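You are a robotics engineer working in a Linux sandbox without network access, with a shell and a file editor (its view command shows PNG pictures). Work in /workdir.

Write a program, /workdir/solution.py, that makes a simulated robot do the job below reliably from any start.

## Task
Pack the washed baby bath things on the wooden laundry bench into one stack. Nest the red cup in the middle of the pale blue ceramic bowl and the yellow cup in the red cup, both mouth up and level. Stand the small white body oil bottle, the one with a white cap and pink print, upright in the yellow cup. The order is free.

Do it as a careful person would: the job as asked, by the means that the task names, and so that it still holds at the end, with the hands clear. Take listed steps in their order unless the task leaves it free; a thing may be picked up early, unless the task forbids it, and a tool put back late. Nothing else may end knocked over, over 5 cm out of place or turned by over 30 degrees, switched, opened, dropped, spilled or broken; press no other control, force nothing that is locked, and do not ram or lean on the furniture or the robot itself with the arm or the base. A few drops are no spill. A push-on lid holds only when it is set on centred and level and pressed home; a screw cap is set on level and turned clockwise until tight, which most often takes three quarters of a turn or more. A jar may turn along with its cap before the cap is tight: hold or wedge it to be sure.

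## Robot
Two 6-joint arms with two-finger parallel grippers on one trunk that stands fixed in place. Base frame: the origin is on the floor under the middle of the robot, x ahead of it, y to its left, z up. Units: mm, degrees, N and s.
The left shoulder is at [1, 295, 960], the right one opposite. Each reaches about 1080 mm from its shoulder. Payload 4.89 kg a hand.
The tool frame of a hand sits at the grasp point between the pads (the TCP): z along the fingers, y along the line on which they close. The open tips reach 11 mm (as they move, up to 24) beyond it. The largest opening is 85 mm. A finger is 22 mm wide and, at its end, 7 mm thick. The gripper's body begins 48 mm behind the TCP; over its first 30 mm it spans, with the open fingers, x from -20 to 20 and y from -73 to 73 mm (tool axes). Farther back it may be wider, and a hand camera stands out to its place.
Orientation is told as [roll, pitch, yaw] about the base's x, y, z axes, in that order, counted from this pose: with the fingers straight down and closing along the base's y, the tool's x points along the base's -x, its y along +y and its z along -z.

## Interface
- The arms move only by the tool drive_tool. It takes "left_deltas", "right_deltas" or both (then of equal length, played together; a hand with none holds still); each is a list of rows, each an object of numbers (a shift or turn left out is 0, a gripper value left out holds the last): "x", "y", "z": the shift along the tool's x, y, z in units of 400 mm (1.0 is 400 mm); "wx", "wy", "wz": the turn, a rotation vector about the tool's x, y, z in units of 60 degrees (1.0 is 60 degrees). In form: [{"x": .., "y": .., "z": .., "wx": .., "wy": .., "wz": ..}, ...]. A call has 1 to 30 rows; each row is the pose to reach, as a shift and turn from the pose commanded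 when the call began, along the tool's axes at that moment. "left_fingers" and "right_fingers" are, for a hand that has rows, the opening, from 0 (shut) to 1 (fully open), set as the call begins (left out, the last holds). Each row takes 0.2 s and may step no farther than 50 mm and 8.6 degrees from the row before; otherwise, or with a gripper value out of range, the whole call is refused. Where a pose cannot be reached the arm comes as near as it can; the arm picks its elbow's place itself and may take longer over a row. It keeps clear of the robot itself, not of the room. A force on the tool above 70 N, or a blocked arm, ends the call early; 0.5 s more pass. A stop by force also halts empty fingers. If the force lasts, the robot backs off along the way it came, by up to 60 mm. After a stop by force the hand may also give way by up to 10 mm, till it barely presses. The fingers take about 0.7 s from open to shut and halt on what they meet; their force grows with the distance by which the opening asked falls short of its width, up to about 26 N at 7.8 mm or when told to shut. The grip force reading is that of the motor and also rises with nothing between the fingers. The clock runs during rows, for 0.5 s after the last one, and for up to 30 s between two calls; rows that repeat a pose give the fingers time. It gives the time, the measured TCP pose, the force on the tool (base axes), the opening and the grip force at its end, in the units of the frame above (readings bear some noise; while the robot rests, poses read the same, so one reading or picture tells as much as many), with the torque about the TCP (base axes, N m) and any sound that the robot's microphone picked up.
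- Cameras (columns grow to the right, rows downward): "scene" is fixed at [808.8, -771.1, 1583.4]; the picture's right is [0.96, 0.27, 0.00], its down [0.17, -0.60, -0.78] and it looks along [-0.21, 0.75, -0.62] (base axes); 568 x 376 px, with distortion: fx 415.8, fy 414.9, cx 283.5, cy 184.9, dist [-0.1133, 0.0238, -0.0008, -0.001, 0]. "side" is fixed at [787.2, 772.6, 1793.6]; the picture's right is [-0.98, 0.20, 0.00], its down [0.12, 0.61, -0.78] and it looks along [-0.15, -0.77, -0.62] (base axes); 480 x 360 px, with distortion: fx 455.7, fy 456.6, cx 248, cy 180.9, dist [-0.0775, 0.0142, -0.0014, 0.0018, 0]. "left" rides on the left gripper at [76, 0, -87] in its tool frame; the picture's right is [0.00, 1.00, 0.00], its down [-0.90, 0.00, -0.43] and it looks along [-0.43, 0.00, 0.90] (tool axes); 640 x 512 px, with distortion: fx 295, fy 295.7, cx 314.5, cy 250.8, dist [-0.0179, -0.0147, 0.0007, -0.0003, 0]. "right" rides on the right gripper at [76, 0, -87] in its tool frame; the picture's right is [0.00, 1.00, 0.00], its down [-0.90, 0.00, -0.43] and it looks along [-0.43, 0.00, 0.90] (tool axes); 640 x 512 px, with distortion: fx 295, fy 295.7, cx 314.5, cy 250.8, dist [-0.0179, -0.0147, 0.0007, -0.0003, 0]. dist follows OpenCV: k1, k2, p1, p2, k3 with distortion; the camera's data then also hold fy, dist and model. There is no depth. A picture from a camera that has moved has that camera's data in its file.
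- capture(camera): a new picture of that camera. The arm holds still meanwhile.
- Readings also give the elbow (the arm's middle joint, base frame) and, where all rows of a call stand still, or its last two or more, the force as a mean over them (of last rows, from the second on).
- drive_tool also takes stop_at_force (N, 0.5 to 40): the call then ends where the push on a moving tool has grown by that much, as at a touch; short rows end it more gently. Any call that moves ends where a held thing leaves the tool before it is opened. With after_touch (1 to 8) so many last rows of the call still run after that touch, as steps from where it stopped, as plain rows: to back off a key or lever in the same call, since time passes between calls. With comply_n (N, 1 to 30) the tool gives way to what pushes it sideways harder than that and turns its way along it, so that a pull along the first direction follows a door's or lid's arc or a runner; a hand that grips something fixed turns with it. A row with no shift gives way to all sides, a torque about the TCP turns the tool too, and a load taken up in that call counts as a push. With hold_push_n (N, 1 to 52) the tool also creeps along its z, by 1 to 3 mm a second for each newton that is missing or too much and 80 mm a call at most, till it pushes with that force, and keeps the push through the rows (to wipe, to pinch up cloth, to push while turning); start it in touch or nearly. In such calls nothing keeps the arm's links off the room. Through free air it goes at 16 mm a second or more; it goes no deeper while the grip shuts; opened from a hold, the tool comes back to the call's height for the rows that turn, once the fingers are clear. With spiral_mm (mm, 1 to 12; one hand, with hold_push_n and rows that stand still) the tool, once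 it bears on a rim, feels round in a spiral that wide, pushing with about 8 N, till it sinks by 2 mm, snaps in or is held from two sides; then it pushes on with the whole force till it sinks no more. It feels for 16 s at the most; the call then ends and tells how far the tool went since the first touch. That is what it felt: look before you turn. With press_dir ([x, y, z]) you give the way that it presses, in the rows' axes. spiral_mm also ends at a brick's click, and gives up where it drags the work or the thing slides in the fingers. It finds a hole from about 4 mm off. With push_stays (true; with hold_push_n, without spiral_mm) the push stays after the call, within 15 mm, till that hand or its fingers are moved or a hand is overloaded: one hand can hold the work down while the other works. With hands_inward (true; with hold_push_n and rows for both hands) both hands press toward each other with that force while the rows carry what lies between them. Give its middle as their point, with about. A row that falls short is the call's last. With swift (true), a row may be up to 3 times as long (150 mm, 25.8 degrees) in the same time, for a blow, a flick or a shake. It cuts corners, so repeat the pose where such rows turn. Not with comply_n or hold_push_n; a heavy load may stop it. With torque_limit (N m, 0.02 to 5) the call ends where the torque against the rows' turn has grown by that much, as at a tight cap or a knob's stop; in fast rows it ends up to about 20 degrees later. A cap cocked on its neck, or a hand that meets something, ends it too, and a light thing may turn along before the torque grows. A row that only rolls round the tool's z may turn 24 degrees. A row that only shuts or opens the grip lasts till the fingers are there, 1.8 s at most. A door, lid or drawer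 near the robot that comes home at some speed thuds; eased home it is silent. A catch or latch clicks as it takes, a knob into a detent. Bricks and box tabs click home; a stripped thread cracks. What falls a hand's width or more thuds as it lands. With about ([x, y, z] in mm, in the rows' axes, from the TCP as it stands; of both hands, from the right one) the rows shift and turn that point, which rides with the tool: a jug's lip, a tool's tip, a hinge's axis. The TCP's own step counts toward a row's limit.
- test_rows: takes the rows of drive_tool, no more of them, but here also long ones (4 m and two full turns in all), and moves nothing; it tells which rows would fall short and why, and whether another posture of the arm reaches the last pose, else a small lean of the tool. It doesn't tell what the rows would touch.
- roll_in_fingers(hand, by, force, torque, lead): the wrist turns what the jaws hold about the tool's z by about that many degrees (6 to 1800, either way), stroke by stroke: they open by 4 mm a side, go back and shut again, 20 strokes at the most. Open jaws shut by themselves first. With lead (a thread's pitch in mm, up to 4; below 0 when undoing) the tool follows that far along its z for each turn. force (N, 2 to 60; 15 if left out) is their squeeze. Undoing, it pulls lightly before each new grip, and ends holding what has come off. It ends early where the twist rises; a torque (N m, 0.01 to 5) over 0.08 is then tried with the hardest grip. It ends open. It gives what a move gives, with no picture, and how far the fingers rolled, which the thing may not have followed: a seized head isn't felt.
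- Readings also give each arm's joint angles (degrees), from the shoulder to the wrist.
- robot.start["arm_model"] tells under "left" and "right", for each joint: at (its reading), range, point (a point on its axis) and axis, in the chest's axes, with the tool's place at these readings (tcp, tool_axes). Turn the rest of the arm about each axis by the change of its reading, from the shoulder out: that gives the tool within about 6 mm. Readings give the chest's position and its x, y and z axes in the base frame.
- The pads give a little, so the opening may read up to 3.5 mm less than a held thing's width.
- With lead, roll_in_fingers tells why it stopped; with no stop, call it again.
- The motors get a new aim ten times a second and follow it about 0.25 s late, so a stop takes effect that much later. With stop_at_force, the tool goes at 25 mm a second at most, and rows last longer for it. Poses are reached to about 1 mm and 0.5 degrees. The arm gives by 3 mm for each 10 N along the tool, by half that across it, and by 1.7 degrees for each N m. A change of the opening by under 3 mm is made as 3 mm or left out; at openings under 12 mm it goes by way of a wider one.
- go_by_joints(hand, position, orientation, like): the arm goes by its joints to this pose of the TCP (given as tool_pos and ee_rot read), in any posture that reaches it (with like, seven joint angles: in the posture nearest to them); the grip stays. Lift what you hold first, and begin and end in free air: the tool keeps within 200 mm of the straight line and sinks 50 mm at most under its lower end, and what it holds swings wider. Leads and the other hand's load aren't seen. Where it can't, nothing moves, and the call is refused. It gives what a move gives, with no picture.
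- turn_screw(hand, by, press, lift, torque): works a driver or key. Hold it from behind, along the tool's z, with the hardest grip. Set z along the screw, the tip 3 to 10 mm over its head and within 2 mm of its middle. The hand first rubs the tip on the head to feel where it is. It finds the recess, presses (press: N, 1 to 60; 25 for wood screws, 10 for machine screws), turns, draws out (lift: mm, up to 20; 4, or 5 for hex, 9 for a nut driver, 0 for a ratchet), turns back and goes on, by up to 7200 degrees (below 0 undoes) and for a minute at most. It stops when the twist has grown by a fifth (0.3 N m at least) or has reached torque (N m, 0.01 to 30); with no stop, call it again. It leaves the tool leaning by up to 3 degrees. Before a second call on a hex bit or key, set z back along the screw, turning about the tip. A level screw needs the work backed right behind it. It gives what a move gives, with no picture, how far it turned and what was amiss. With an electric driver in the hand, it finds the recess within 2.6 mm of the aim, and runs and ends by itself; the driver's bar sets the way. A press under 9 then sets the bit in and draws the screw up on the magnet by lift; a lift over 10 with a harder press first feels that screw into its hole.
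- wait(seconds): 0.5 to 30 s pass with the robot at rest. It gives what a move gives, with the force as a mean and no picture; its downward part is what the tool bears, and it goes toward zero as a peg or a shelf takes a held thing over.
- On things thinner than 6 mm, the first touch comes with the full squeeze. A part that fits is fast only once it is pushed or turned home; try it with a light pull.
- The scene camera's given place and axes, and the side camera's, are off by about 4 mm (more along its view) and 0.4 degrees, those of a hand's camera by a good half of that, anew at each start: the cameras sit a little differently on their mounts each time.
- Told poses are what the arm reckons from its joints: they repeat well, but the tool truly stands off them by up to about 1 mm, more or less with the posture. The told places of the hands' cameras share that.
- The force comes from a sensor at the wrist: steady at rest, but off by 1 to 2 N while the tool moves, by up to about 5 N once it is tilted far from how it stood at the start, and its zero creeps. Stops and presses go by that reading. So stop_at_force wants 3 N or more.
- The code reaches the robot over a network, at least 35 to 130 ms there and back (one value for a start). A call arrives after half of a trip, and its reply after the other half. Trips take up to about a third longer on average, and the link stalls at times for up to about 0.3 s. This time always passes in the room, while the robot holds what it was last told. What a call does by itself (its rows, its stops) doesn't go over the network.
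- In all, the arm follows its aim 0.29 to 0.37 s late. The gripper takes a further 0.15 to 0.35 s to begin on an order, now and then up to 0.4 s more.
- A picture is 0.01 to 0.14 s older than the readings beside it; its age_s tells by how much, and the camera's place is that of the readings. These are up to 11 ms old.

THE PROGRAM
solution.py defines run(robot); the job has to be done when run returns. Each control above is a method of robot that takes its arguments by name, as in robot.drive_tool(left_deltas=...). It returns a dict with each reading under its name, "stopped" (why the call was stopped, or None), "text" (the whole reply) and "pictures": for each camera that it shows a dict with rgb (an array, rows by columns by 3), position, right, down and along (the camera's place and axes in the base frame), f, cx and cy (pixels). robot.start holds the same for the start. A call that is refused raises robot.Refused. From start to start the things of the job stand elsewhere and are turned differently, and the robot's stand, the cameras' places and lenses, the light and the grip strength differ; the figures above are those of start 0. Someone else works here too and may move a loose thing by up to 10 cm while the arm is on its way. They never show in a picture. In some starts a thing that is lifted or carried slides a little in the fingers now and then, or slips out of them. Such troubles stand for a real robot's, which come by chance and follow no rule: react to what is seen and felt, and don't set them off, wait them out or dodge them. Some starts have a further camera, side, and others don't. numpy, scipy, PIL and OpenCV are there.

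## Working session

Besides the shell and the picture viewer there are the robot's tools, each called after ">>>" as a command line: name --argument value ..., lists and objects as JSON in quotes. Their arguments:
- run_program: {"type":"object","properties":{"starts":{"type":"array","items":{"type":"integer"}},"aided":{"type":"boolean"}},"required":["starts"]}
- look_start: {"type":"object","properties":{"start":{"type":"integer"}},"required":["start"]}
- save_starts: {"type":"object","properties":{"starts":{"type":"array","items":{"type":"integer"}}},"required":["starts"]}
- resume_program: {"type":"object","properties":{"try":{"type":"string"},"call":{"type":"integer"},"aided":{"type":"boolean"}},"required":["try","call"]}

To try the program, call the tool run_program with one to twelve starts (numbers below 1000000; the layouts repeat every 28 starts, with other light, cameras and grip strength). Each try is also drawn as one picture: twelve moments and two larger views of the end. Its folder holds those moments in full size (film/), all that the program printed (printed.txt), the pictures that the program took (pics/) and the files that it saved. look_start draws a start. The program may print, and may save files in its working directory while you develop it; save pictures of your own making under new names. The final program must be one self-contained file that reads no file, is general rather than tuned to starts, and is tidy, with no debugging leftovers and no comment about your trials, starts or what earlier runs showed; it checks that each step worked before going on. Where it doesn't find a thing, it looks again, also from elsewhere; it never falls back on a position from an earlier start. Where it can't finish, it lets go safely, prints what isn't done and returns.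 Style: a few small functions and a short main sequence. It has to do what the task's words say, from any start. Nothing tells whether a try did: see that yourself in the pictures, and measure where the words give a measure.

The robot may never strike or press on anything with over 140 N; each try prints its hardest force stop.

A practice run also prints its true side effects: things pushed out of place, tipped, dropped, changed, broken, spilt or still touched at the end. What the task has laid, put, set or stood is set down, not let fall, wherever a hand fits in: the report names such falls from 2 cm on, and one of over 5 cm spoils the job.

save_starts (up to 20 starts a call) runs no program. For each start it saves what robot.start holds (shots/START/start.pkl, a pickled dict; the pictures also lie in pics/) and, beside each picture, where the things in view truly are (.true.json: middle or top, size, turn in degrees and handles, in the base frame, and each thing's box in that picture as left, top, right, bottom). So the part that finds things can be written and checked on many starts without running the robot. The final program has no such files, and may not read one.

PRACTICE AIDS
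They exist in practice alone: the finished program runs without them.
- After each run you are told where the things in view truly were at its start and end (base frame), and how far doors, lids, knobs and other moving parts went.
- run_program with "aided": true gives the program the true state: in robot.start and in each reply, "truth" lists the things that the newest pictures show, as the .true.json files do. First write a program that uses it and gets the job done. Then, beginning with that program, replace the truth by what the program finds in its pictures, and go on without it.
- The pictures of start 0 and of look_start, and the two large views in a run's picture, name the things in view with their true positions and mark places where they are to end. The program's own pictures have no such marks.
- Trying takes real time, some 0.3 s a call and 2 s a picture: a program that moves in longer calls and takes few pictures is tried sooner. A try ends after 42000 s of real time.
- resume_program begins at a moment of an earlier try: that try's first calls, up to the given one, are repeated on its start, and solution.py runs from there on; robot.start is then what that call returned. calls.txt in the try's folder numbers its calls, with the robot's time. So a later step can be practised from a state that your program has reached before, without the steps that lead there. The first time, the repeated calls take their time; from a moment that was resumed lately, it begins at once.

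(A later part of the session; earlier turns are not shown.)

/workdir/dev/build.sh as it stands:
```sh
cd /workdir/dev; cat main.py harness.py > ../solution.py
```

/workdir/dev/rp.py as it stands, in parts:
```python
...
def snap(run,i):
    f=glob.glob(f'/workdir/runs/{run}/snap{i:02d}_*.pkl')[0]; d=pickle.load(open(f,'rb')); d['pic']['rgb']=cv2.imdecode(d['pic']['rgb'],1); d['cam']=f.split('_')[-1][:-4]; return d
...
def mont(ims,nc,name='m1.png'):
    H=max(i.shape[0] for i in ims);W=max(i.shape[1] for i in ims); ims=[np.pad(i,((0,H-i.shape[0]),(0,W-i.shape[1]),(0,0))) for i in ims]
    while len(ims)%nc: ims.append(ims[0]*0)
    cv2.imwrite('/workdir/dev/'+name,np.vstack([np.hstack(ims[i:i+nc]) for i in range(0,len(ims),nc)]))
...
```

View /workdir/dev/m1.png

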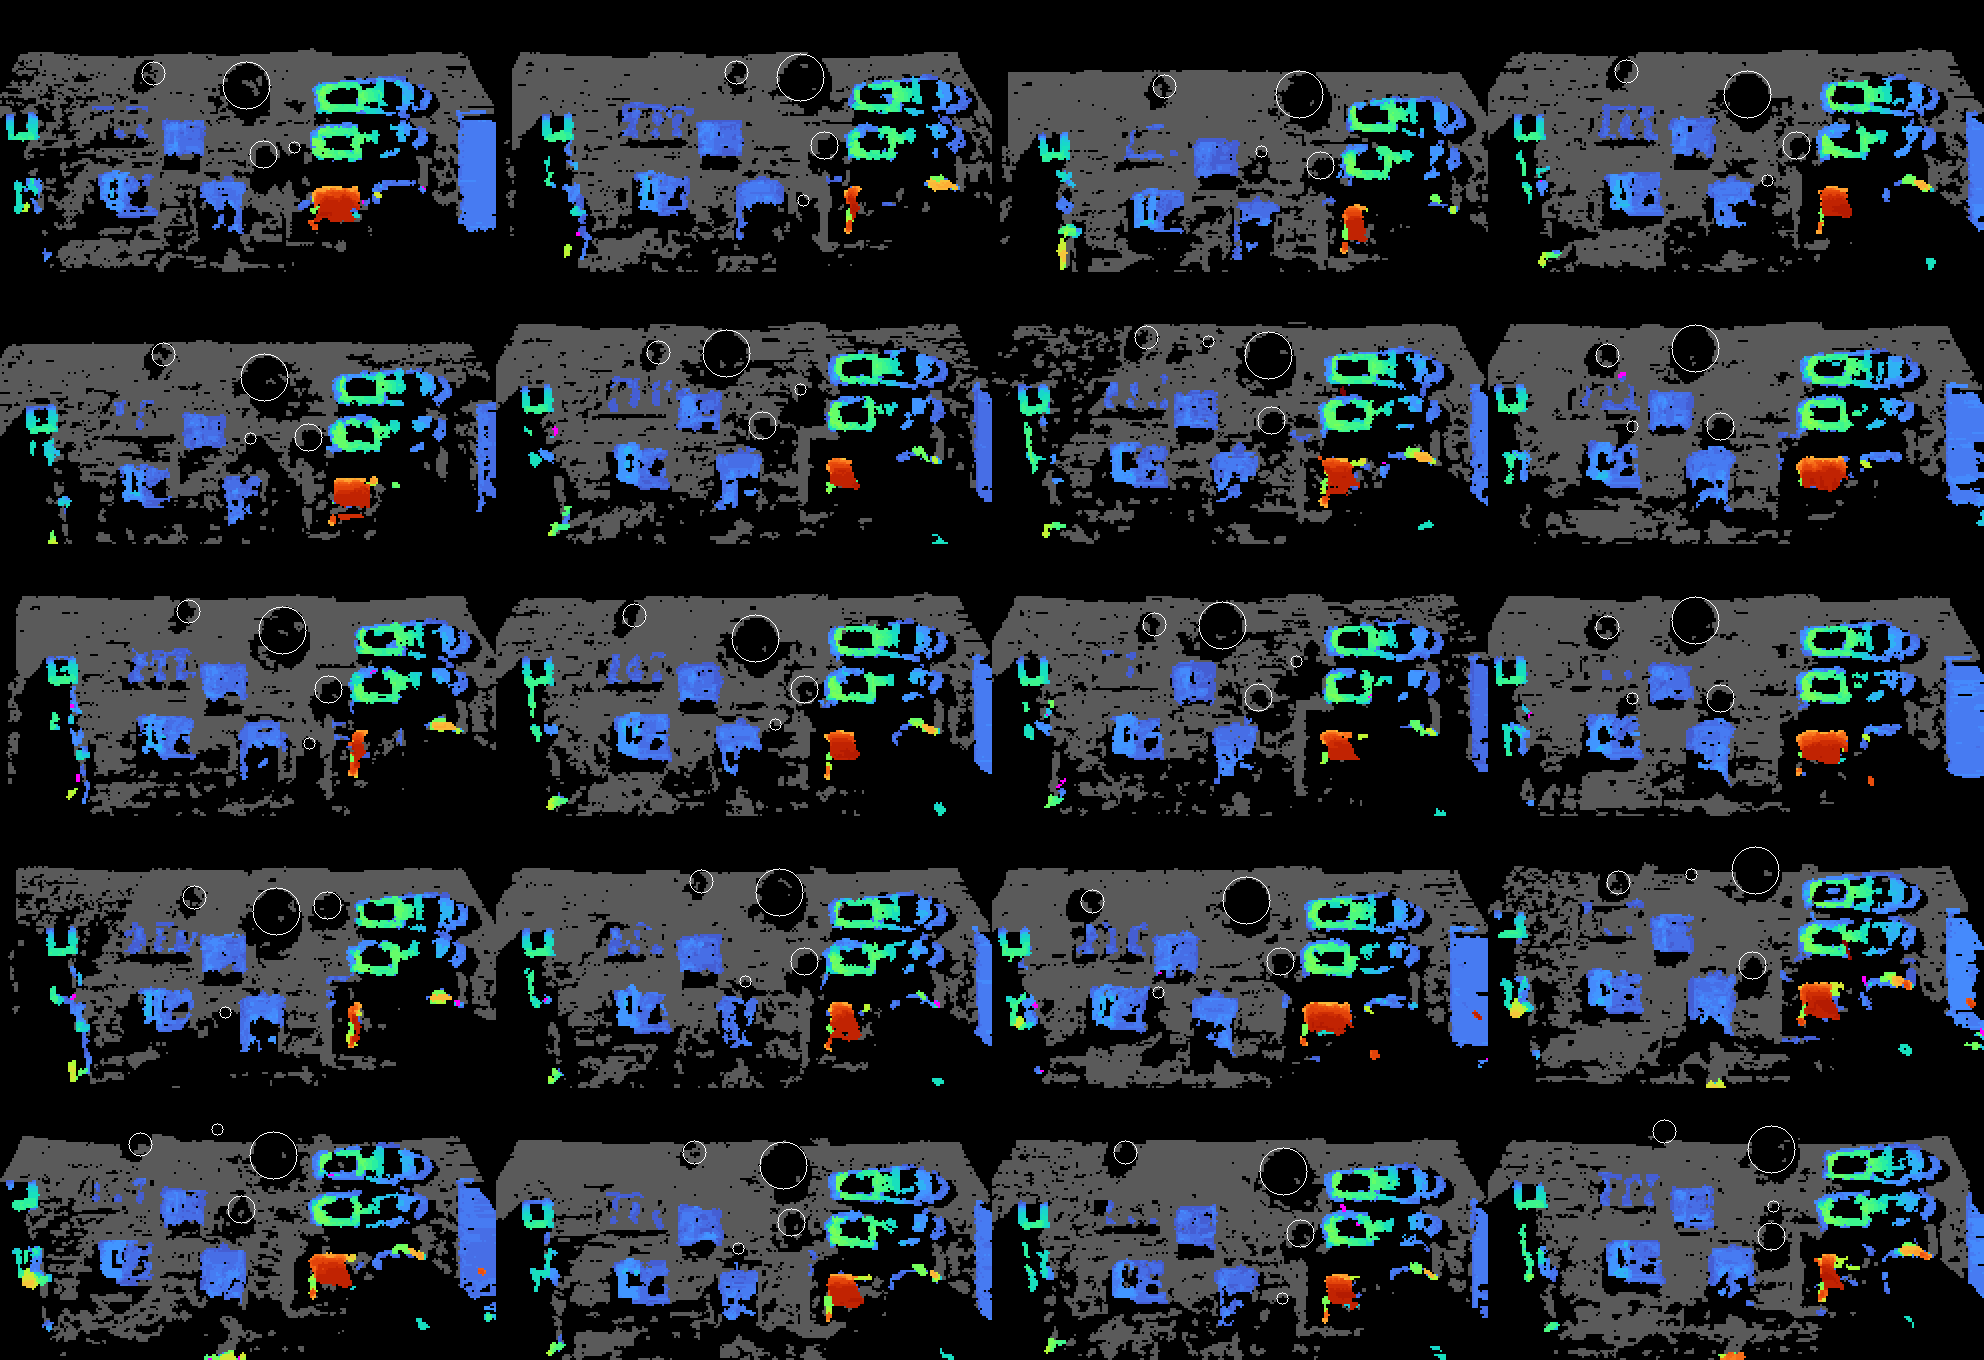

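```bash
cd /workdir/dev; cp main.py main_v6.py; sh build.sh
```

```text
(no output)
```

>>> run_program --starts '[174,175,176,177,178,179,180,181,182,183,184,185]' --aided true

```text
start 174: the program ran to its end; ended at 178 s after 76 calls; force stops 0; side effects: none; picture: runs/017_start174/film.png
truly, at the start (base frame, mm): stacking cup middle [813.0, 60.0, 923.0], turned 0.0 degrees; rinse bowl middle [820.0, -65.0, 930.0], turned 175.0 degrees; stacking cup middle [644.0, -56.0, 923.0], turned -44.0 degrees; travel bottle middle [1011.0, -18.0, 952.0], turned 1.0 degrees; yellow cup top [644.0, -56.0, 904.0], turned -44.0 degrees; leather shoe middle [694.0, 272.0, 949.0], turned 2.0 degrees; leather shoe middle [801.0, 262.0, 949.0], turned 2.0 degrees; shoe polisher switch middle [904.0, 346.0, 1000.0], slid to 0.0 (shut 0.0, open 12.0)
truly, at the end (base frame, mm): stacking cup middle [818.0, -67.0, 927.0], turned -51.0 degrees; rinse bowl middle [820.0, -66.0, 930.0], turned 175.0 degrees; stacking cup middle [818.0, -67.0, 931.0], turned -56.0 degrees; travel bottle middle [819.0, -66.0, 964.0], turned 2.0 degrees; yellow cup top [818.0, -67.0, 912.0], turned -56.0 degrees; leather shoe middle [694.0, 272.0, 949.0], turned 2.0 degrees; rechargeable battery middle [760.0, -415.0, 911.0], turned -90.0 degrees
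truly, parts that move: shoe polisher switch slides from 0 (shut) to 12 (open) mm: 0 at the start, 0 to 0 on the way, 0 at the end; polishing brush turns from 0 (shut) to 360 (open) degrees: -0 at the start, -0 to -0 on the way, -0 at the end; battery tester button slides from 0 (shut) to 3 (open) mm: -0 at the start, -0 to -0 on the way, -0 at the end; battery charger switch slides from 0 (shut) to 12 (open) mm: 0 at the start, 0 to 0 on the way, 0 at the end; charger left slot spring slides from 0 (shut) to 4 (open) mm: -0 at the start, -0 to -0 on the way, -0 at the end; tester slot spring slides from 0 (shut) to 4 (open) mm: -0 at the start, -0 to -0 on the way, -0 at the end; detector test button slides from 0 (shut) to 3 (open) mm: -0 at the start, -0 to -0 on the way, -0 at the end; detector battery lid turns from 0 (shut) to 105 (open) degrees: -0 at the start, -0 to -0 on the way, -0 at the end
The stack is complete.

start 175: the program ran to its end; ended at 172 s after 76 calls; force stops 0; side effects: none; picture: runs/017_start175/film.png
truly, at the start (base frame, mm): stacking cup middle [821.0, -12.0, 923.0], turned 0.0 degrees; rinse bowl middle [680.0, 27.0, 930.0], turned -73.0 degrees; stacking cup middle [629.0, -376.0, 923.0], turned -96.0 degrees; travel bottle middle [925.0, 23.0, 952.0], turned -111.0 degrees; yellow cup top [629.0, -376.0, 904.0], turned -96.0 degrees; rechargeable battery middle [760.0, -360.0, 911.0], turned -90.0 degrees; alkaline battery middle [760.0, -305.0, 911.0], turned -90.0 degrees; battery tray middle [760.0, -360.0, 906.0], turned -90.0 degrees; rechargeable battery middle [760.0, -415.0, 911.0], turned -90.0 degrees
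truly, at the end (base frame, mm): stacking cup middle [681.0, 27.0, 927.0], turned 10.0 degrees; rinse bowl middle [680.0, 26.0, 930.0], turned -73.0 degrees; stacking cup middle [681.0, 27.0, 931.0], turned -55.0 degrees; travel bottle middle [680.0, 29.0, 964.0], turned -116.0 degrees; yellow cup top [681.0, 27.0, 912.0], turned -55.0 degrees; leather shoe middle [694.0, 272.0, 949.0], turned 2.0 degrees; rechargeable battery middle [760.0, -415.0, 911.0], turned -90.0 degrees
truly, parts that move: polishing brush turns from 0 (shut) to 360 (open) degrees: -0 at the start, -0 to -0 on the way, -0 at the end; shoe polisher switch slides from 0 (shut) to 12 (open) mm: 0 at the start, 0 to 0 on the way, 0 at the end; battery tester button slides from 0 (shut) to 3 (open) mm: -0 at the start, -0 to -0 on the way, -0 at the end; battery charger switch slides from 0 (shut) to 12 (open) mm: 0 at the start, 0 to 0 on the way, 0 at the end; tester slot spring slides from 0 (shut) to 4 (open) mm: -0 at the start, -0 to -0 on the way, -0 at the end; detector test button slides from 0 (shut) to 3 (open) mm: -0 at the start, -0 to -0 on the way, -0 at the end; detector battery lid turns from 0 (shut) to 105 (open) degrees: -0 at the start, -0 to -0 on the way, -0 at the end; charger right slot spring slides from 0 (shut) to 4 (open) mm: -0 at the start, -0 to -0 on the way, -0 at the end
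The stack is complete.

start 176: the program ran to its end; ended at 215 s after 93 calls; force stops 0; side effects: none; picture: runs/017_start176/film.png
truly, at the start (base frame, mm): stacking cup middle [863.0, 160.0, 923.0], turned 0.0 degrees; rinse bowl middle [797.0, 44.0, 930.0], turned -89.0 degrees; stacking cup middle [674.0, -69.0, 923.0], turned -124.0 degrees; travel bottle middle [898.0, -16.0, 952.0], turned 101.0 degrees; yellow cup top [674.0, -69.0, 904.0], turned -124.0 degrees; leather shoe middle [744.0, 372.0, 949.0], turned 2.0 degrees; leather shoe middle [851.0, 362.0, 949.0], turned 2.0 degrees
truly, at the end (base frame, mm): stacking cup middle [798.0, 44.0, 927.0], turned -96.0 degrees; rinse bowl middle [797.0, 44.0, 930.0], turned -88.0 degrees; stacking cup middle [798.0, 43.0, 931.0], turned -110.0 degrees; travel bottle middle [798.0, 42.0, 964.0], turned 132.0 degrees; yellow cup top [798.0, 43.0, 912.0], turned -110.0 degrees; leather shoe middle [744.0, 372.0, 949.0], turned 2.0 degrees
truly, parts that move: battery tester button slides from 0 (shut) to 3 (open) mm: -0 at the start, -0 to -0 on the way, -0 at the end; tester slot spring slides from 0 (shut) to 4 (open) mm: -0 at the start, -0 to -0 on the way, -0 at the end; battery charger switch slides from 0 (shut) to 12 (open) mm: 0 at the start, 0 to 0 on the way, 0 at the end; polishing brush turns from 0 (shut) to 360 (open) degrees: -0 at the start, -0 to -0 on the way, -0 at the end; charger left slot spring slides from 0 (shut) to 4 (open) mm: -0 at the start, -0 to -0 on the way, -0 at the end; charger right slot spring slides from 0 (shut) to 4 (open) mm: -0 at the start, -0 to -0 on the way, -0 at the end; detector test button slides from 0 (shut) to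 3 (open) mm: -0 at the start, -0 to -0 on the way, -0 at the end; detector battery lid turns from 0 (shut) to 105 (open) degrees: -0 at the start, -0 to -0 on the way, -0 at the end
Looking again: the red cup is not where it was.
The stack is complete.

start 177: the program ran to its end; ended at 187 s after 78 calls; force stops 0; side effects: none; picture: runs/017_start177/film.png
truly, at the start (base frame, mm): stacking cup middle [893.0, 60.0, 923.0], turned -9.0 degrees; rinse bowl middle [749.0, -58.0, 930.0], turned -109.0 degrees; stacking cup middle [733.0, -195.0, 923.0], turned -140.0 degrees; travel bottle middle [1002.0, 12.0, 952.0], turned 158.0 degrees; yellow cup top [733.0, -195.0, 904.0], turned -140.0 degrees
truly, at the end (base frame, mm): stacking cup middle [748.0, -54.0, 927.0], turned -102.0 degrees; rinse bowl middle [749.0, -57.0, 930.0], turned -109.0 degrees; stacking cup middle [748.0, -54.0, 931.0], turned -129.0 degrees; travel bottle middle [750.0, -55.0, 964.0], turned 138.0 degrees; yellow cup top [748.0, -54.0, 912.0], turned -129.0 degrees
truly, parts that move: polishing brush turns from 0 (shut) to 360 (open) degrees: -0 at the start, -0 to -0 on the way, -0 at the end; shoe polisher switch slides from 0 (shut) to 12 (open) mm: 0 at the start, 0 to 0 on the way, 0 at the end; tester slot spring slides from 0 (shut) to 4 (open) mm: -0 at the start, -0 to -0 on the way, -0 at the end; battery tester button slides from 0 (shut) to 3 (open) mm: -0 at the start, -0 to -0 on the way, -0 at the end; detector test button slides from 0 (shut) to 3 (open) mm: -0 at the start, -0 to -0 on the way, -0 at the end; battery charger switch slides from 0 (shut) to 12 (open) mm: 0 at the start, 0 to 0 on the way, 0 at the end; charger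 left slot spring slides from 0 (shut) to 4 (open) mm: -0 at the start, -0 to -0 on the way, -0 at the end; charger right slot spring slides from 0 (shut) to 4 (open) mm: -0 at the start, -0 to -0 on the way, -0 at the end
The stack is complete.

start 178: the program ran to its end; ended at 397 s after 161 calls; force stops 0; side effects: none; picture: runs/017_start178/film.png
truly, at the start (base frame, mm): stacking cup middle [913.0, 160.0, 923.0], turned 0.0 degrees; rinse bowl middle [777.0, 107.0, 930.0], turned 161.0 degrees; stacking cup middle [746.0, -49.0, 923.0], turned 157.0 degrees; travel bottle middle [916.0, 82.0, 952.0], turned -151.0 degrees; yellow cup top [746.0, -49.0, 904.0], turned 157.0 degrees; leather shoe middle [794.0, 372.0, 949.0], turned 2.0 degrees
truly, at the end (base frame, mm): stacking cup middle [776.0, 108.0, 927.0], turned -56.0 degrees; rinse bowl middle [776.0, 108.0, 930.0], turned 162.0 degrees; stacking cup middle [777.0, 108.0, 931.0], turned 169.0 degrees; travel bottle middle [778.0, 107.0, 964.0], turned -152.0 degrees; yellow cup top [777.0, 108.0, 912.0], turned 169.0 degrees
truly, parts that move: battery tester button slides from 0 (shut) to 3 (open) mm: -0 at the start, -0 to -0 on the way, -0 at the end; tester slot spring slides from 0 (shut) to 4 (open) mm: -0 at the start, -0 to -0 on the way, -0 at the end; polishing brush turns from 0 (shut) to 360 (open) degrees: -0 at the start, -0 to -0 on the way, -0 at the end; battery charger switch slides from 0 (shut) to 12 (open) mm: 0 at the start, 0 to 0 on the way, 0 at the end; detector test button slides from 0 (shut) to 3 (open) mm: -0 at the start, -0 to -0 on the way, -0 at the end; detector battery lid turns from 0 (shut) to 105 (open) degrees: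 -0 at the start, -0 to -0 on the way, -0 at the end; charger left slot spring slides from 0 (shut) to 4 (open) mm: -0 at the start, -0 to -0 on the way, -0 at the end; charger right slot spring slides from 0 (shut) to 4 (open) mm: -0 at the start, -0 to -0 on the way, -0 at the end
Looking again: the yellow cup is not seated in the red cup.
Looking again: the yellow cup is not seated in the red cup.
Looking again: the yellow cup is not seated in the red cup.
The stack is complete.

start 179: the program ran to its end; ended at 207 s after 91 calls; force stops 0; side effects: none; picture: runs/017_start179/film.png
truly, at the start (base frame, mm): stacking cup middle [813.0, 160.0, 923.0], turned 0.0 degrees; rinse bowl middle [654.0, 122.0, 930.0], turned 149.0 degrees; stacking cup middle [657.0, -11.0, 923.0], turned -177.0 degrees; travel bottle middle [637.0, -97.0, 952.0], turned -130.0 degrees; yellow cup top [657.0, -11.0, 904.0], turned -177.0 degrees; leather shoe middle [694.0, 372.0, 949.0], turned 2.0 degrees; travel bottle cap middle [637.0, -97.0, 999.0], turned -130.0 degrees; leather shoe middle [801.0, 362.0, 949.0], turned 2.0 degrees; shoe polisher switch middle [904.0, 446.0, 1000.0], slid to 0.0 (shut 0.0, open 12.0); polishing brush middle [980.0, 276.0, 1050.0], turned to -0.0 degrees (shut 0.0, open 360.0)
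truly, at the end (base frame, mm): stacking cup middle [653.0, 123.0, 927.0], turned -53.0 degrees; rinse bowl middle [654.0, 122.0, 930.0], turned 149.0 degrees; stacking cup middle [653.0, 122.0, 931.0], turned -142.0 degrees; travel bottle middle [652.0, 123.0, 964.0], turned -114.0 degrees; yellow cup top [653.0, 122.0, 912.0], turned -142.0 degrees; leather shoe middle [694.0, 372.0, 949.0], turned 2.0 degrees
truly, parts that move: shoe polisher switch slides from 0 (shut) to 12 (open) mm: 0 at the start, 0 to 0 on the way, 0 at the end; polishing brush turns from 0 (shut) to 360 (open) degrees: -0 at the start, -0 to -0 on the way, -0 at the end; battery tester button slides from 0 (shut) to 3 (open) mm: -0 at the start, -0 to -0 on the way, -0 at the end; tester slot spring slides from 0 (shut) to 4 (open) mm: -0 at the start, -0 to -0 on the way, -0 at the end; battery charger switch slides from 0 (shut) to 12 (open) mm: 0 at the start, 0 to 0 on the way, 0 at the end; charger left slot spring slides from 0 (shut) to 4 (open) mm: -0 at the start, -0 to -0 on the way, -0 at the end; detector battery lid turns from 0 (shut) to 105 (open) degrees: -0 at the start, -0 to -0 on the way, -0 at the end; detector test button slides from 0 (shut) to 3 (open) mm: -0 at the start, -0 to -0 on the way, -0 at the end
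Looking again: the red cup is not where it was.
The stack is complete.

start 180: the program ran to its end; ended at 678 s after 262 calls; force stops 0; side effects: none; picture: runs/017_start180/film.png
truly, at the start (base frame, mm): stacking cup middle [863.0, 110.0, 923.0], turned 0.0 degrees; rinse bowl middle [695.0, 61.0, 930.0], turned 40.0 degrees; stacking cup middle [712.0, -216.0, 923.0], turned -44.0 degrees; travel bottle middle [668.0, -67.0, 952.0], turned 163.0 degrees; yellow cup top [712.0, -216.0, 904.0], turned -44.0 degrees; travel bottle cap middle [668.0, -67.0, 999.0], turned 163.0 degrees; leather shoe middle [744.0, 322.0, 949.0], turned 2.0 degrees; leather shoe middle [851.0, 312.0, 949.0], turned 2.0 degrees
truly, at the end (base frame, mm): stacking cup middle [694.0, 58.0, 927.0], turned 56.0 degrees; rinse bowl middle [694.0, 58.0, 930.0], turned 40.0 degrees; stacking cup middle [694.0, 58.0, 931.0], turned -23.0 degrees; travel bottle middle [668.0, -67.0, 952.0], turned 163.0 degrees; yellow cup top [694.0, 58.0, 912.0], turned -23.0 degrees; leather shoe middle [744.0, 322.0, 949.0], turned 2.0 degrees
truly, parts that move: polishing brush turns from 0 (shut) to 360 (open) degrees: -0 at the start, -0 to -0 on the way, -0 at the end; battery tester button slides from 0 (shut) to 3 (open) mm: -0 at the start, -0 to -0 on the way, -0 at the end; tester slot spring slides from 0 (shut) to 4 (open) mm: -0 at the start, -0 to -0 on the way, -0 at the end; battery charger switch slides from 0 (shut) to 12 (open) mm: 0 at the start, 0 to 0 on the way, 0 at the end; charger left slot spring slides from 0 (shut) to 4 (open) mm: -0 at the start, -0 to -0 on the way, -0 at the end; shoe polisher switch slides from 0 (shut) to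 12 (open) mm: 0 at the start, 0 to 0 on the way, 0 at the end; detector test button slides from 0 (shut) to 3 (open) mm: -0 at the start, -0 to -0 on the way, -0 at the end; detector battery lid turns from 0 (shut) to 105 (open) degrees: -0 at the start, -0 to -0 on the way, -0 at the end
Looking again: the bowl is not to be seen.
Looking again: the bowl is not to be seen.
Looking again: the yellow cup is not seated in the red cup.
Looking again: the red cup is not to be seen.
Looking again: the red cup is not to be seen.
Looking again: the yellow cup is not to be seen.
Looking again: the red cup is not to be seen.
Looking again: the red cup is not to be seen.
Looking again: the red cup is not to be seen.
Looking again: the yellow cup is not to be seen.
Looking again: the yellow cup is not seated in the red cup.
Looking again: the red cup is not to be seen.
Not done: at the last look the stack still lacked the yellow cup, the bottle.

start 181: the program ran to its end; ended at 163 s after 73 calls; force stops 0; side effects: none; picture: runs/017_start181/film.png
truly, at the start (base frame, mm): stacking cup middle [885.0, 39.0, 923.0], turned 116.0 degrees; rinse bowl middle [717.0, 139.0, 930.0], turned -97.0 degrees; stacking cup middle [729.0, -51.0, 923.0], turned -97.0 degrees; travel bottle middle [1009.0, 92.0, 952.0], turned 4.0 degrees; yellow cup top [729.0, -51.0, 904.0], turned -97.0 degrees; leather shoe middle [744.0, 372.0, 949.0], turned 2.0 degrees; alkaline battery middle [810.0, -205.0, 911.0], turned -90.0 degrees; tester slot spring middle [826.0, -130.0, 926.0], slid to -0.0 (shut 0.0, open 4.0); rechargeable battery middle [810.0, -260.0, 911.0], turned -90.0 degrees; battery tray middle [810.0, -260.0, 906.0], turned -90.0 degrees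; leather shoe middle [851.0, 362.0, 949.0], turned 2.0 degrees; rechargeable battery middle [810.0, -315.0, 911.0], turned -90.0 degrees; battery tester button middle [836.0, -82.0, 921.0], slid to -0.0 (shut 0.0, open 3.0); battery tester middle [852.0, -100.0, 915.0], turned -90.0 degrees
truly, at the end (base frame, mm): stacking cup middle [717.0, 141.0, 927.0], turned 121.0 degrees; rinse bowl middle [717.0, 140.0, 930.0], turned -97.0 degrees; stacking cup middle [717.0, 141.0, 931.0], turned -85.0 degrees; travel bottle middle [718.0, 141.0, 964.0], turned 9.0 degrees; yellow cup top [717.0, 141.0, 912.0], turned -85.0 degrees; leather shoe middle [744.0, 372.0, 949.0], turned 2.0 degrees
truly, parts that move: tester slot spring slides from 0 (shut) to 4 (open) mm: -0 at the start, -0 to -0 on the way, -0 at the end; battery tester button slides from 0 (shut) to 3 (open) mm: -0 at the start, -0 to -0 on the way, -0 at the end; battery charger switch slides from 0 (shut) to 12 (open) mm: 0 at the start, 0 to 0 on the way, 0 at the end; polishing brush turns from 0 (shut) to 360 (open) degrees: -0 at the start, -0 to -0 on the way, -0 at the end; charger left slot spring slides from 0 (shut) to 4 (open) mm: -0 at the start, -0 to -0 on the way, -0 at the end; charger right slot spring slides from 0 (shut) to 4 (open) mm: -0 at the start, -0 to -0 on the way, -0 at the end; detector test button slides from 0 (shut) to 3 (open) mm: -0 at the start, -0 to -0 on the way, -0 at the end; detector battery lid turns from 0 (shut) to 105 (open) degrees: -0 at the start, -0 to -0 on the way, -0 at the end
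The stack is complete.

start 182: the program ran to its end; ended at 166 s after 75 calls; force stops 0; side effects: none; picture: runs/017_start182/film.png
truly, at the start (base frame, mm): stacking cup middle [863.0, 110.0, 923.0], turned 0.0 degrees; rinse bowl middle [730.0, 83.0, 930.0], turned -20.0 degrees; stacking cup middle [660.0, -353.0, 923.0], turned -13.0 degrees; travel bottle middle [921.0, -51.0, 952.0], turned -37.0 degrees; yellow cup top [660.0, -353.0, 904.0], turned -13.0 degrees; rechargeable battery middle [810.0, -365.0, 911.0], turned -90.0 degrees; rechargeable battery middle [810.0, -310.0, 911.0], turned -90.0 degrees; battery tray middle [810.0, -310.0, 906.0], turned -90.0 degrees; alkaline battery middle [810.0, -255.0, 911.0], turned -90.0 degrees; leather shoe middle [744.0, 322.0, 949.0], turned 2.0 degrees; tester slot spring middle [826.0, -180.0, 926.0], slid to -0.0 (shut 0.0, open 4.0)
truly, at the end (base frame, mm): stacking cup middle [728.0, 80.0, 927.0], turned -85.0 degrees; rinse bowl middle [730.0, 81.0, 930.0], turned -20.0 degrees; stacking cup middle [728.0, 81.0, 931.0], turned 30.0 degrees; travel bottle middle [730.0, 82.0, 964.0], turned -26.0 degrees; yellow cup top [728.0, 81.0, 912.0], turned 30.0 degrees; leather shoe middle [744.0, 322.0, 949.0], turned 2.0 degrees
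truly, parts that move: tester slot spring slides from 0 (shut) to 4 (open) mm: -0 at the start, -0 to -0 on the way, -0 at the end; polishing brush turns from 0 (shut) to 360 (open) degrees: -0 at the start, -0 to -0 on the way, -0 at the end; battery tester button slides from 0 (shut) to 3 (open) mm: -0 at the start, -0 to -0 on the way, -0 at the end; battery charger switch slides from 0 (shut) to 12 (open) mm: 0 at the start, 0 to 0 on the way, 0 at the end; shoe polisher switch slides from 0 (shut) to 12 (open) mm: 0 at the start, 0 to 0 on the way, 0 at the end; charger left slot spring slides from 0 (shut) to 4 (open) mm: -0 at the start, -0 to -0 on the way, -0 at the end; detector test button slides from 0 (shut) to 3 (open) mm: -0 at the start, -0 to -0 on the way, -0 at the end; detector battery lid turns from 0 (shut) to 105 (open) degrees: -0 at the start, -0 to -0 on the way, -0 at the end
The stack is complete.

start 183: the program ran to its end; ended at 174 s after 75 calls; force stops 0; side effects: none; picture: runs/017_start183/film.png
truly, at the start (base frame, mm): stacking cup middle [863.0, 110.0, 923.0], turned 0.0 degrees; rinse bowl middle [703.0, 58.0, 930.0], turned 100.0 degrees; stacking cup middle [703.0, -135.0, 923.0], turned 91.0 degrees; travel bottle middle [1008.0, -147.0, 952.0], turned -41.0 degrees; yellow cup top [703.0, -135.0, 904.0], turned 91.0 degrees; alkaline battery middle [810.0, -255.0, 911.0], turned -90.0 degrees; tester slot spring middle [826.0, -180.0, 926.0], slid to -0.0 (shut 0.0, open 4.0); rechargeable battery middle [810.0, -310.0, 911.0], turned -90.0 degrees; battery tray middle [810.0, -310.0, 906.0], turned -90.0 degrees; battery tester button middle [836.0, -132.0, 921.0], slid to -0.0 (shut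 0.0, open 3.0); rechargeable battery middle [810.0, -365.0, 911.0], turned -90.0 degrees; battery tester middle [852.0, -150.0, 915.0], turned -90.0 degrees; leather shoe middle [744.0, 322.0, 949.0], turned 2.0 degrees
truly, at the end (base frame, mm): stacking cup middle [702.0, 60.0, 927.0], turned -76.0 degrees; rinse bowl middle [703.0, 59.0, 930.0], turned 100.0 degrees; stacking cup middle [702.0, 60.0, 931.0], turned 109.0 degrees; travel bottle middle [702.0, 59.0, 964.0], turned -31.0 degrees; yellow cup top [702.0, 60.0, 912.0], turned 109.0 degrees; leather shoe middle [744.0, 322.0, 949.0], turned 2.0 degrees
truly, parts that move: tester slot spring slides from 0 (shut) to 4 (open) mm: -0 at the start, -0 to -0 on the way, -0 at the end; battery tester button slides from 0 (shut) to 3 (open) mm: -0 at the start, -0 to -0 on the way, -0 at the end; polishing brush turns from 0 (shut) to 360 (open) degrees: -0 at the start, -0 to -0 on the way, -0 at the end; battery charger switch slides from 0 (shut) to 12 (open) mm: 0 at the start, 0 to 0 on the way, 0 at the end; charger left slot spring slides from 0 (shut) to 4 (open) mm: -0 at the start, -0 to -0 on the way, -0 at the end; shoe polisher switch slides from 0 (shut) to 12 (open) mm: 0 at the start, 0 to 0 on the way, 0 at the end; detector test button slides from 0 (shut) to 3 (open) mm: -0 at the start, -0 to -0 on the way, -0 at the end; detector battery lid turns from 0 (shut) to 105 (open) degrees: -0 at the start, -0 to -0 on the way, -0 at the end
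The stack is complete.

start 184: the program ran to its end; ended at 224 s after 95 calls; force stops 0; side effects: none; picture: runs/017_start184/film.png
truly, at the start (base frame, mm): stacking cup middle [885.0, -1.0, 923.0], turned 96.0 degrees; rinse bowl middle [714.0, -43.0, 930.0], turned 143.0 degrees; stacking cup middle [683.0, -276.0, 923.0], turned -161.0 degrees; travel bottle middle [868.0, 75.0, 952.0], turned -19.0 degrees; yellow cup top [683.0, -276.0, 904.0], turned -161.0 degrees; tester slot spring middle [826.0, -230.0, 926.0], slid to -0.0 (shut 0.0, open 4.0); alkaline battery middle [810.0, -305.0, 911.0], turned -90.0 degrees; battery tester button middle [836.0, -182.0, 921.0], slid to -0.0 (shut 0.0, open 3.0); rechargeable battery middle [810.0, -360.0, 911.0], turned -90.0 degrees; leather shoe middle [744.0, 272.0, 949.0], turned 2.0 degrees; battery tray middle [810.0, -360.0, 906.0], turned -90.0 degrees; battery tester middle [852.0, -200.0, 915.0], turned -90.0 degrees
truly, at the end (base frame, mm): stacking cup middle [713.0, -43.0, 927.0], turned 79.0 degrees; rinse bowl middle [714.0, -43.0, 930.0], turned 143.0 degrees; stacking cup middle [713.0, -43.0, 931.0], turned -145.0 degrees; travel bottle middle [714.0, -41.0, 964.0], turned 21.0 degrees; yellow cup top [713.0, -43.0, 912.0], turned -145.0 degrees
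truly, parts that move: tester slot spring slides from 0 (shut) to 4 (open) mm: -0 at the start, -0 to -0 on the way, -0 at the end; battery tester button slides from 0 (shut) to 3 (open) mm: -0 at the start, -0 to -0 on the way, -0 at the end; polishing brush turns from 0 (shut) to 360 (open) degrees: -0 at the start, -0 to -0 on the way, -0 at the end; shoe polisher switch slides from 0 (shut) to 12 (open) mm: 0 at the start, 0 to 0 on the way, 0 at the end; battery charger switch slides from 0 (shut) to 12 (open) mm: 0 at the start, 0 to 0 on the way, 0 at the end; detector test button slides from 0 (shut) to 3 (open) mm: -0 at the start, -0 to -0 on the way, -0 at the end; detector battery lid turns from 0 (shut) to 105 (open) degrees: -0 at the start, -0 to -0 on the way, -0 at the end; charger left slot spring slides from 0 (shut) to 4 (open) mm: -0 at the start, -0 to -0 on the way, -0 at the end
Looking again: the red cup is not where it was.
The stack is complete.

start 185: the program ran to its end; ended at 222 s after 97 calls; force stops 0; side effects: none; picture: runs/017_start185/film.png
truly, at the start (base frame, mm): stacking cup middle [863.0, 160.0, 923.0], turned 0.0 degrees; rinse bowl middle [694.0, 102.0, 930.0], turned -39.0 degrees; stacking cup middle [682.0, -59.0, 923.0], turned -101.0 degrees; travel bottle middle [1000.0, 109.0, 952.0], turned 57.0 degrees; yellow cup top [682.0, -59.0, 904.0], turned -101.0 degrees
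truly, at the end (base frame, mm): stacking cup middle [695.0, 102.0, 927.0], turned -13.0 degrees; rinse bowl middle [694.0, 102.0, 930.0], turned -39.0 degrees; stacking cup middle [695.0, 102.0, 931.0], turned -88.0 degrees; travel bottle middle [688.0, 103.0, 964.0], turned 67.0 degrees; yellow cup top [695.0, 102.0, 912.0], turned -88.0 degrees; leather shoe middle [744.0, 372.0, 949.0], turned 2.0 degrees
truly, parts that move: battery tester button slides from 0 (shut) to 3 (open) mm: -0 at the start, -0 to -0 on the way, -0 at the end; tester slot spring slides from 0 (shut) to 4 (open) mm: -0 at the start, -0 to -0 on the way, -0 at the end; battery charger switch slides from 0 (shut) to 12 (open) mm: 0 at the start, 0 to 0 on the way, 0 at the end; polishing brush turns from 0 (shut) to 360 (open) degrees: -0 at the start, -0 to -0 on the way, -0 at the end; charger left slot spring slides from 0 (shut) to 4 (open) mm: -0 at the start, -0 to -0 on the way, -0 at the end; charger right slot spring slides from 0 (shut) to 4 (open) mm: -0 at the start, -0 to -0 on the way, -0 at the end; detector test button slides from 0 (shut) to 3 (open) mm: -0 at the start, -0 to -0 on the way, -0 at the end; detector battery lid turns from 0 (shut) to 105 (open) degrees: -0 at the start, -0 to -0 on the way, -0 at the end
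Looking again: the red cup is not where it was.
The stack is complete.
```

```bash
cd /workdir; for s in 178 180; do echo == $s; grep -E '^(mount|survey|plan_transfer|!!|lower|sight|watch_|  +\*)|snap.*' runs/017_start$s/log.txt | sed -E 's/ +[0-9]+ snap([0-9]+) (l|r).*/#\1\2/' | tr '\n' '~' | sed -E 's/(#[0-9]+[lr])~/\1 /g' | tr '~' '\n' | sed -E 's/tilt 0 //g; s/\.0//g' | cut -c1-290 | head -48; done
```

```text
== 178
#00l mount_error [0.2, -0.8, 1.4]
#01r mount_error [1, 0, -3.4]
#02l #03l #04l #05r #06r #07r survey (['bowl'], ['bowl@[775, 105, 930] sc 0.91 err [-1.9, -1.6, 0.5]', 'bottle@[914, 81, 955] sc 0.59 err [-2.3, -0.7, 0.5]', 'yellow cup@[744, -51, 922] sc 0.48 err [-1.9, -2.4, -0.5]', 'red cup@[911, 159, 922] sc 0.81 err [-1.6, -0.9, -0.5]'])
plan_transfer ('red cup', 'left', 9, [911, 159, 945, -9, 0, 70], None, 'grip', 45, 0, 'room', 15.1)
#08l sight red cup@[912, 159, 922] sc 0.83 err [-1.3, -0.5, -0.5]
#09l sight red cup@[912, 160, 922] sc 0.85 err [-1.2, -0.3, -0.5]
          * red cup [912, 160, 969, 0]
          * red cup [776, 105, 1014, 1]
#10l watch_load red cup@[776, 105, 1013] tilt 1 sc 00 err [-0.4, 0.3, -0.8]
watch_stack ['bowl@[776, 106, 930] sc 0.86 err [-1.3, -0.7, 0.5]']
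          * red cup [777, 106, 927, 0]
lower (True, -0.8, [775.7, 106.3, 948.6, -9, 0, 15])
          * bowl [776, 109, 930, 0]
          * red cup [776, 108, 927, 0]
#11l watch_stack ['bowl@[775, 108, 930] sc 0.89 err [-1, -0.3, 0.5]', 'red cup@[775, 107, 926] sc 0.94 err [-0.9, -1, -0.5]']
plan_transfer ('yellow cup', 'left', 0.5, [743, -51, 951, 0, -10, -30], None, 'grip', 45, -10, 'room', 30.9)
#12l sight yellow cup@[745, -51, 922] sc 0.64 err [-1.4, -1.7, -0.5]
#13l sight yellow cup@[745, -50, 922] sc 0.69 err [-0.9, -1.2, -0.5]
          * yellow cup [745, -51, 923, 0]
          * yellow cup [745, -50, 967, 0]
          * yellow cup [775, 107, 1013, 0]
#14l watch_load yellow cup@[775, 107, 1012] sc 00 err [0, -0.4, -0.6]
watch_stack ['bowl@[775, 108, 930] sc 0.81 err [-1, -0.2, 0.5]', 'red cup@[775, 107, 926] sc 0.86 err [-0.9, -1.1, -0.5]']
          * yellow cup [775, 107, 941, 0]
lower (True, 10.3, [774.1, 107.1, 959.1, 0, -10, -15])
          * yellow cup [777, 108, 931, 0]
#15l watch_stack ['bowl@[775, 108, 930] sc 0.82 err [-1.2, -0.2, 0.5]', 'red cup@[776, 107, 926] sc 0.77 err [-0.1, -1.3, -0.5]', 'yellow cup@[774, 107, 930] sc 0.51 err [-3.4, -1.3, -0.5]']
plan_transfer ('bottle', 'left', 3.6, [911, 82, 975, 0, -25, -20], None, 'grip', 68, -25, 'room', 40.8)
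#16l sight bottle@[914, 81, 955] sc 0.63 err [-1.7, -0.7, 0.5]
#17l sight bottle@[915, 81, 955] sc 0.64 err [-1.4, -0.7, 0.5]
          * bottle [916, 80, 953, 1]
          * bottle [914, 80, 1032, 1]
          * bottle [775, 106, 1041, 1]
#18l watch_load bottle@[774, 106, 1044] tilt 1 sc 00 err [-0.7, 0.4, 0.5]
!! watch_stack the yellow cup is not seated in the red cup
!! place the yellow cup is not seated in the red cup
          * bottle [915, 81, 1033, 1]
          * bottle [916, 81, 953, 1]
lower (True, 0.1, [911.2, 82.4, 975.1, 0, -25, -20])
#19l #20l #21l #22r #23r #24r survey (['bowl', 'red cup', 'yellow cup'], ['bowl@[774, 106, 930] sc 0.87 err [-2.1, -1.8, 0.5]', 'red cup@[775, 106, 926] sc 0.38 err [-0.7, -1.7, -0.5]', 'yellow cup@[775, 107, 930] sc 0.70 err [-1.6, -1.1, -0.5]', 'bottle@[914, 81, 955] sc 0.59 err [-2, -0.
plan_transfer ('bottle', 'left', 4.6, [911, 81, 975, -0, -25, 10], None, 'grip', 68, -25, 'room', 40.8)
#25l sight bottle@[915, 81, 955] sc 0.62 err [-1.4, -1, 0.5]
#26l sight bottle@[915, 81, 955] sc 0.65 err [-1.2, -1.1, 0.5]
          * bottle [916, 82, 1032, 0]
          * bottle [777, 107, 1042, 0]
#27l watch_load bottle@[775, 107, 1045] sc 00 err [-1.8, -0.2, 0.3]
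!! watch_stack the yellow cup is not seated in the red cup
!! place the yellow cup is not seated in the red cup
== 180
#00l mount_error [-0.8, 0.6, -3.6]
#01r mount_error [0, 0.2, 2.6]
#02l #03l #04l #05r #06r #07r survey (['bowl'], ['bowl@[693, 58, 930] sc 0.75 err [-1.6, -2.7, 0.5]', 'bottle@[667, -69, 955] sc 0.62 err [-0.9, -1.7, 0.5]', 'yellow cup@[710, -219, 922] sc 0.44 err [-1.8, -2.9, -0.5]', 'red cup@[861, 107, 922] sc 0.82 err [-2.1, -3, -0.5]'])
plan_transfer ('red cup', 'left', 4.5, [861, 107, 948, -0, -10, 50], None, 'grip', 45, -10, 'room', 17.9)
#08l sight red cup@[863, 109, 922] sc 0.86 err [-0.4, -1.4, -0.5]
#09l sight red cup@[863, 109, 922] sc 0.89 err [-0.2, -1, -0.5]
          * red cup [862, 110, 966, 0]
          * red cup [695, 59, 1012, 0]
#10l watch_load red cup@[701, 56, 1008] tilt 5 sc 0.53 err [5.7, -2.7, -4.5]
watch_stack ['bowl@[694, 60, 930] sc 0.65 err [-0.5, -1.4, 0.5]']
          * red cup [689, 62, 1017, 5]
#11l watch_load red cup@[695, 60, 1012] tilt 1 sc 0.53 err [5.5, -2.1, -4.8]
!! watch_stack the bowl is not to be seen
!! place the bowl is not to be seen
          * red cup [863, 110, 967, 0]
          * red cup [863, 110, 923, 0]
lower (True, 0.9, [862.2, 108.2, 948.1, -0, -10, 50])
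#12l #13l #14l #15r #16r #17r survey (['bowl'], ['bowl@[694, 58, 930] sc 0.77 err [-1.2, -2.9, 0.5]', 'bottle@[667, -69, 955] sc 0.66 err [-0.9, -1.8, 0.5]', 'yellow cup@[711, -219, 922] sc 0.48 err [-1.5, -2.5, -0.5]', 'red cup@[862, 107, 922] sc 0.83 err [-1.3, -3.2, -0.5]'])
plan_transfer ('red cup', 'left', 6.2, [862, 107, 945, 9, 0, -70], None, 'grip', 45, 0, 'room', 21)
#18l sight red cup@[863, 108, 922] sc 0.76 err [-0.1, -2, -0.5]
#19l sight red cup@[863, 108, 922] sc 0.73 err [0.1, -1.7, -0.5]
          * red cup [863, 110, 968, 0]
          * red cup [693, 59, 1012, 1]
#20l watch_load red cup@[694, 58, 1012] sc 00 err [0.9, -0.6, -0.2]
watch_stack ['bowl@[695, 59, 930] sc 0.64 err [-0.4, -1.6, 0.5]']
          * red cup [694, 60, 927, 0]
lower (True, -0.1, [694.6, 59.5, 948.6, 9, 0, -15])
          * bowl [694, 58, 930, 0]
          * red cup [693, 57, 927, 0]
#21l !! watch_stack the bowl is not to be seen
#22l #23l #24l #25r #26r #27r survey (['bowl', 'red cup'], ['bowl@[693, 56, 930] sc 0.85 err [-1, -2.4, 0.5]', 'red cup@[693, 56, 926] sc 0.88 err [-0.5, -2.2, -0.5]', 'bottle@[667, -69, 955] sc 0.57 err [-0.9, -1.7, 0.5]', 'yellow cup@[710, -219, 922] sc 0.50 err [-1.5, -3.4, -0.5]'])
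plan_transfer ('yellow cup', 'right', 0.3, [709, -220, 951, -0, -10, 10], None, 'grip', 45, -10, 'room', 40.3)
#28r sight yellow cup@[710, -217, 922] sc 0.45 err [-1.9, -1.2, -0.5]
#29r sight yellow cup@[710, -216, 922] sc 0.54 err [-1.8, 0, -0.5]
          * yellow cup [712, -217, 966, 1]
          * yellow cup [695, 57, 1011, 0]
#30r watch_load yellow cup@[693, 56, 1012] sc 00 err [-1.9, -1.3, 1.2]
watch_stack ['bowl@[693, 58, 930] sc 0.80 err [-1.1, -0.2, 0.5]', 'red cup@[692, 58, 926] sc 0.85 err [-1.8, -0.3, -0.5]']
          * yellow cup [694, 58, 939, 0]
lower (True, 8.9, [691.3, 57.2, 959.1, 0, -10, 30])
          * yellow cup [694, 58, 931, 0]
#31r !! watch_stack the yellow cup is not seated in the red cup
#32l #33l #34l #35r #36r #37r survey (['bowl'], ['bowl@[693, 55, 930] sc 0.84 err [-1.1, -3, 0.5]', 'bottle@[667, -69, 955] sc 0.59 err [-1.1, -1.7, 0.5]'])
#38l #39l #40l #41r #42r #43r survey (['bowl'], ['bowl@[693, 56, 930] sc 0.85 err [-0.9, -2.4, 0.5]', 'bottle@[667, -69, 955] sc 0.65 err [-0.9, -1.7, 0.5]'])
#44l #45l #46l #47r #48r #49r survey (['bowl', 'red cup'], ['bowl@[693, 55, 930] sc 0.84 err [-0.9, -3, 0.5]', 'red cup@[694, 55, 926] sc 0.58 err [-0.4, -3, -0.5]', 'bottle@[667, -69, 955] sc 0.66 err [-1, -1.8, 0.5]'])
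#50l #51l #52l #53r #54r #55r survey (['bowl'], ['bowl@[693, 56, 930] sc 0.80 err [-1.1, -2.3, 0.5]', 'bottle@[667, -69, 955] sc 0.52 err [-0.9, -1.5, 0.5]'])
#56l #57l #58l #59r #60r #61r survey (['bowl'], ['bowl@[693, 55, 930] sc 0.81 err [-1.1, -3, 0.5]', 'bottle@[667, -68, 955] sc 0.59 err [-1.1, -1.4, 0.5]'])
#62l #63l #64l #65r #66r #67r survey (['bowl'], ['bowl@[693, 56, 930] sc 0.84 err [-1.2, -2.3, 0.5]', 'bottle@[667, -69, 955] sc 0.65 err [-1, -1.6, 0.5]'])
```

```bash
cd /workdir/dev; python - <<'E'
from rp import *
mont([snap(r,i)['pic']['rgb'][...,::-1] for r,i in (('017_start178',5),('017_start178',15),('017_start178',18),('017_start180',5),('017_start180',21),('017_start180',31))],3)
E
```

```text
(no output)
```

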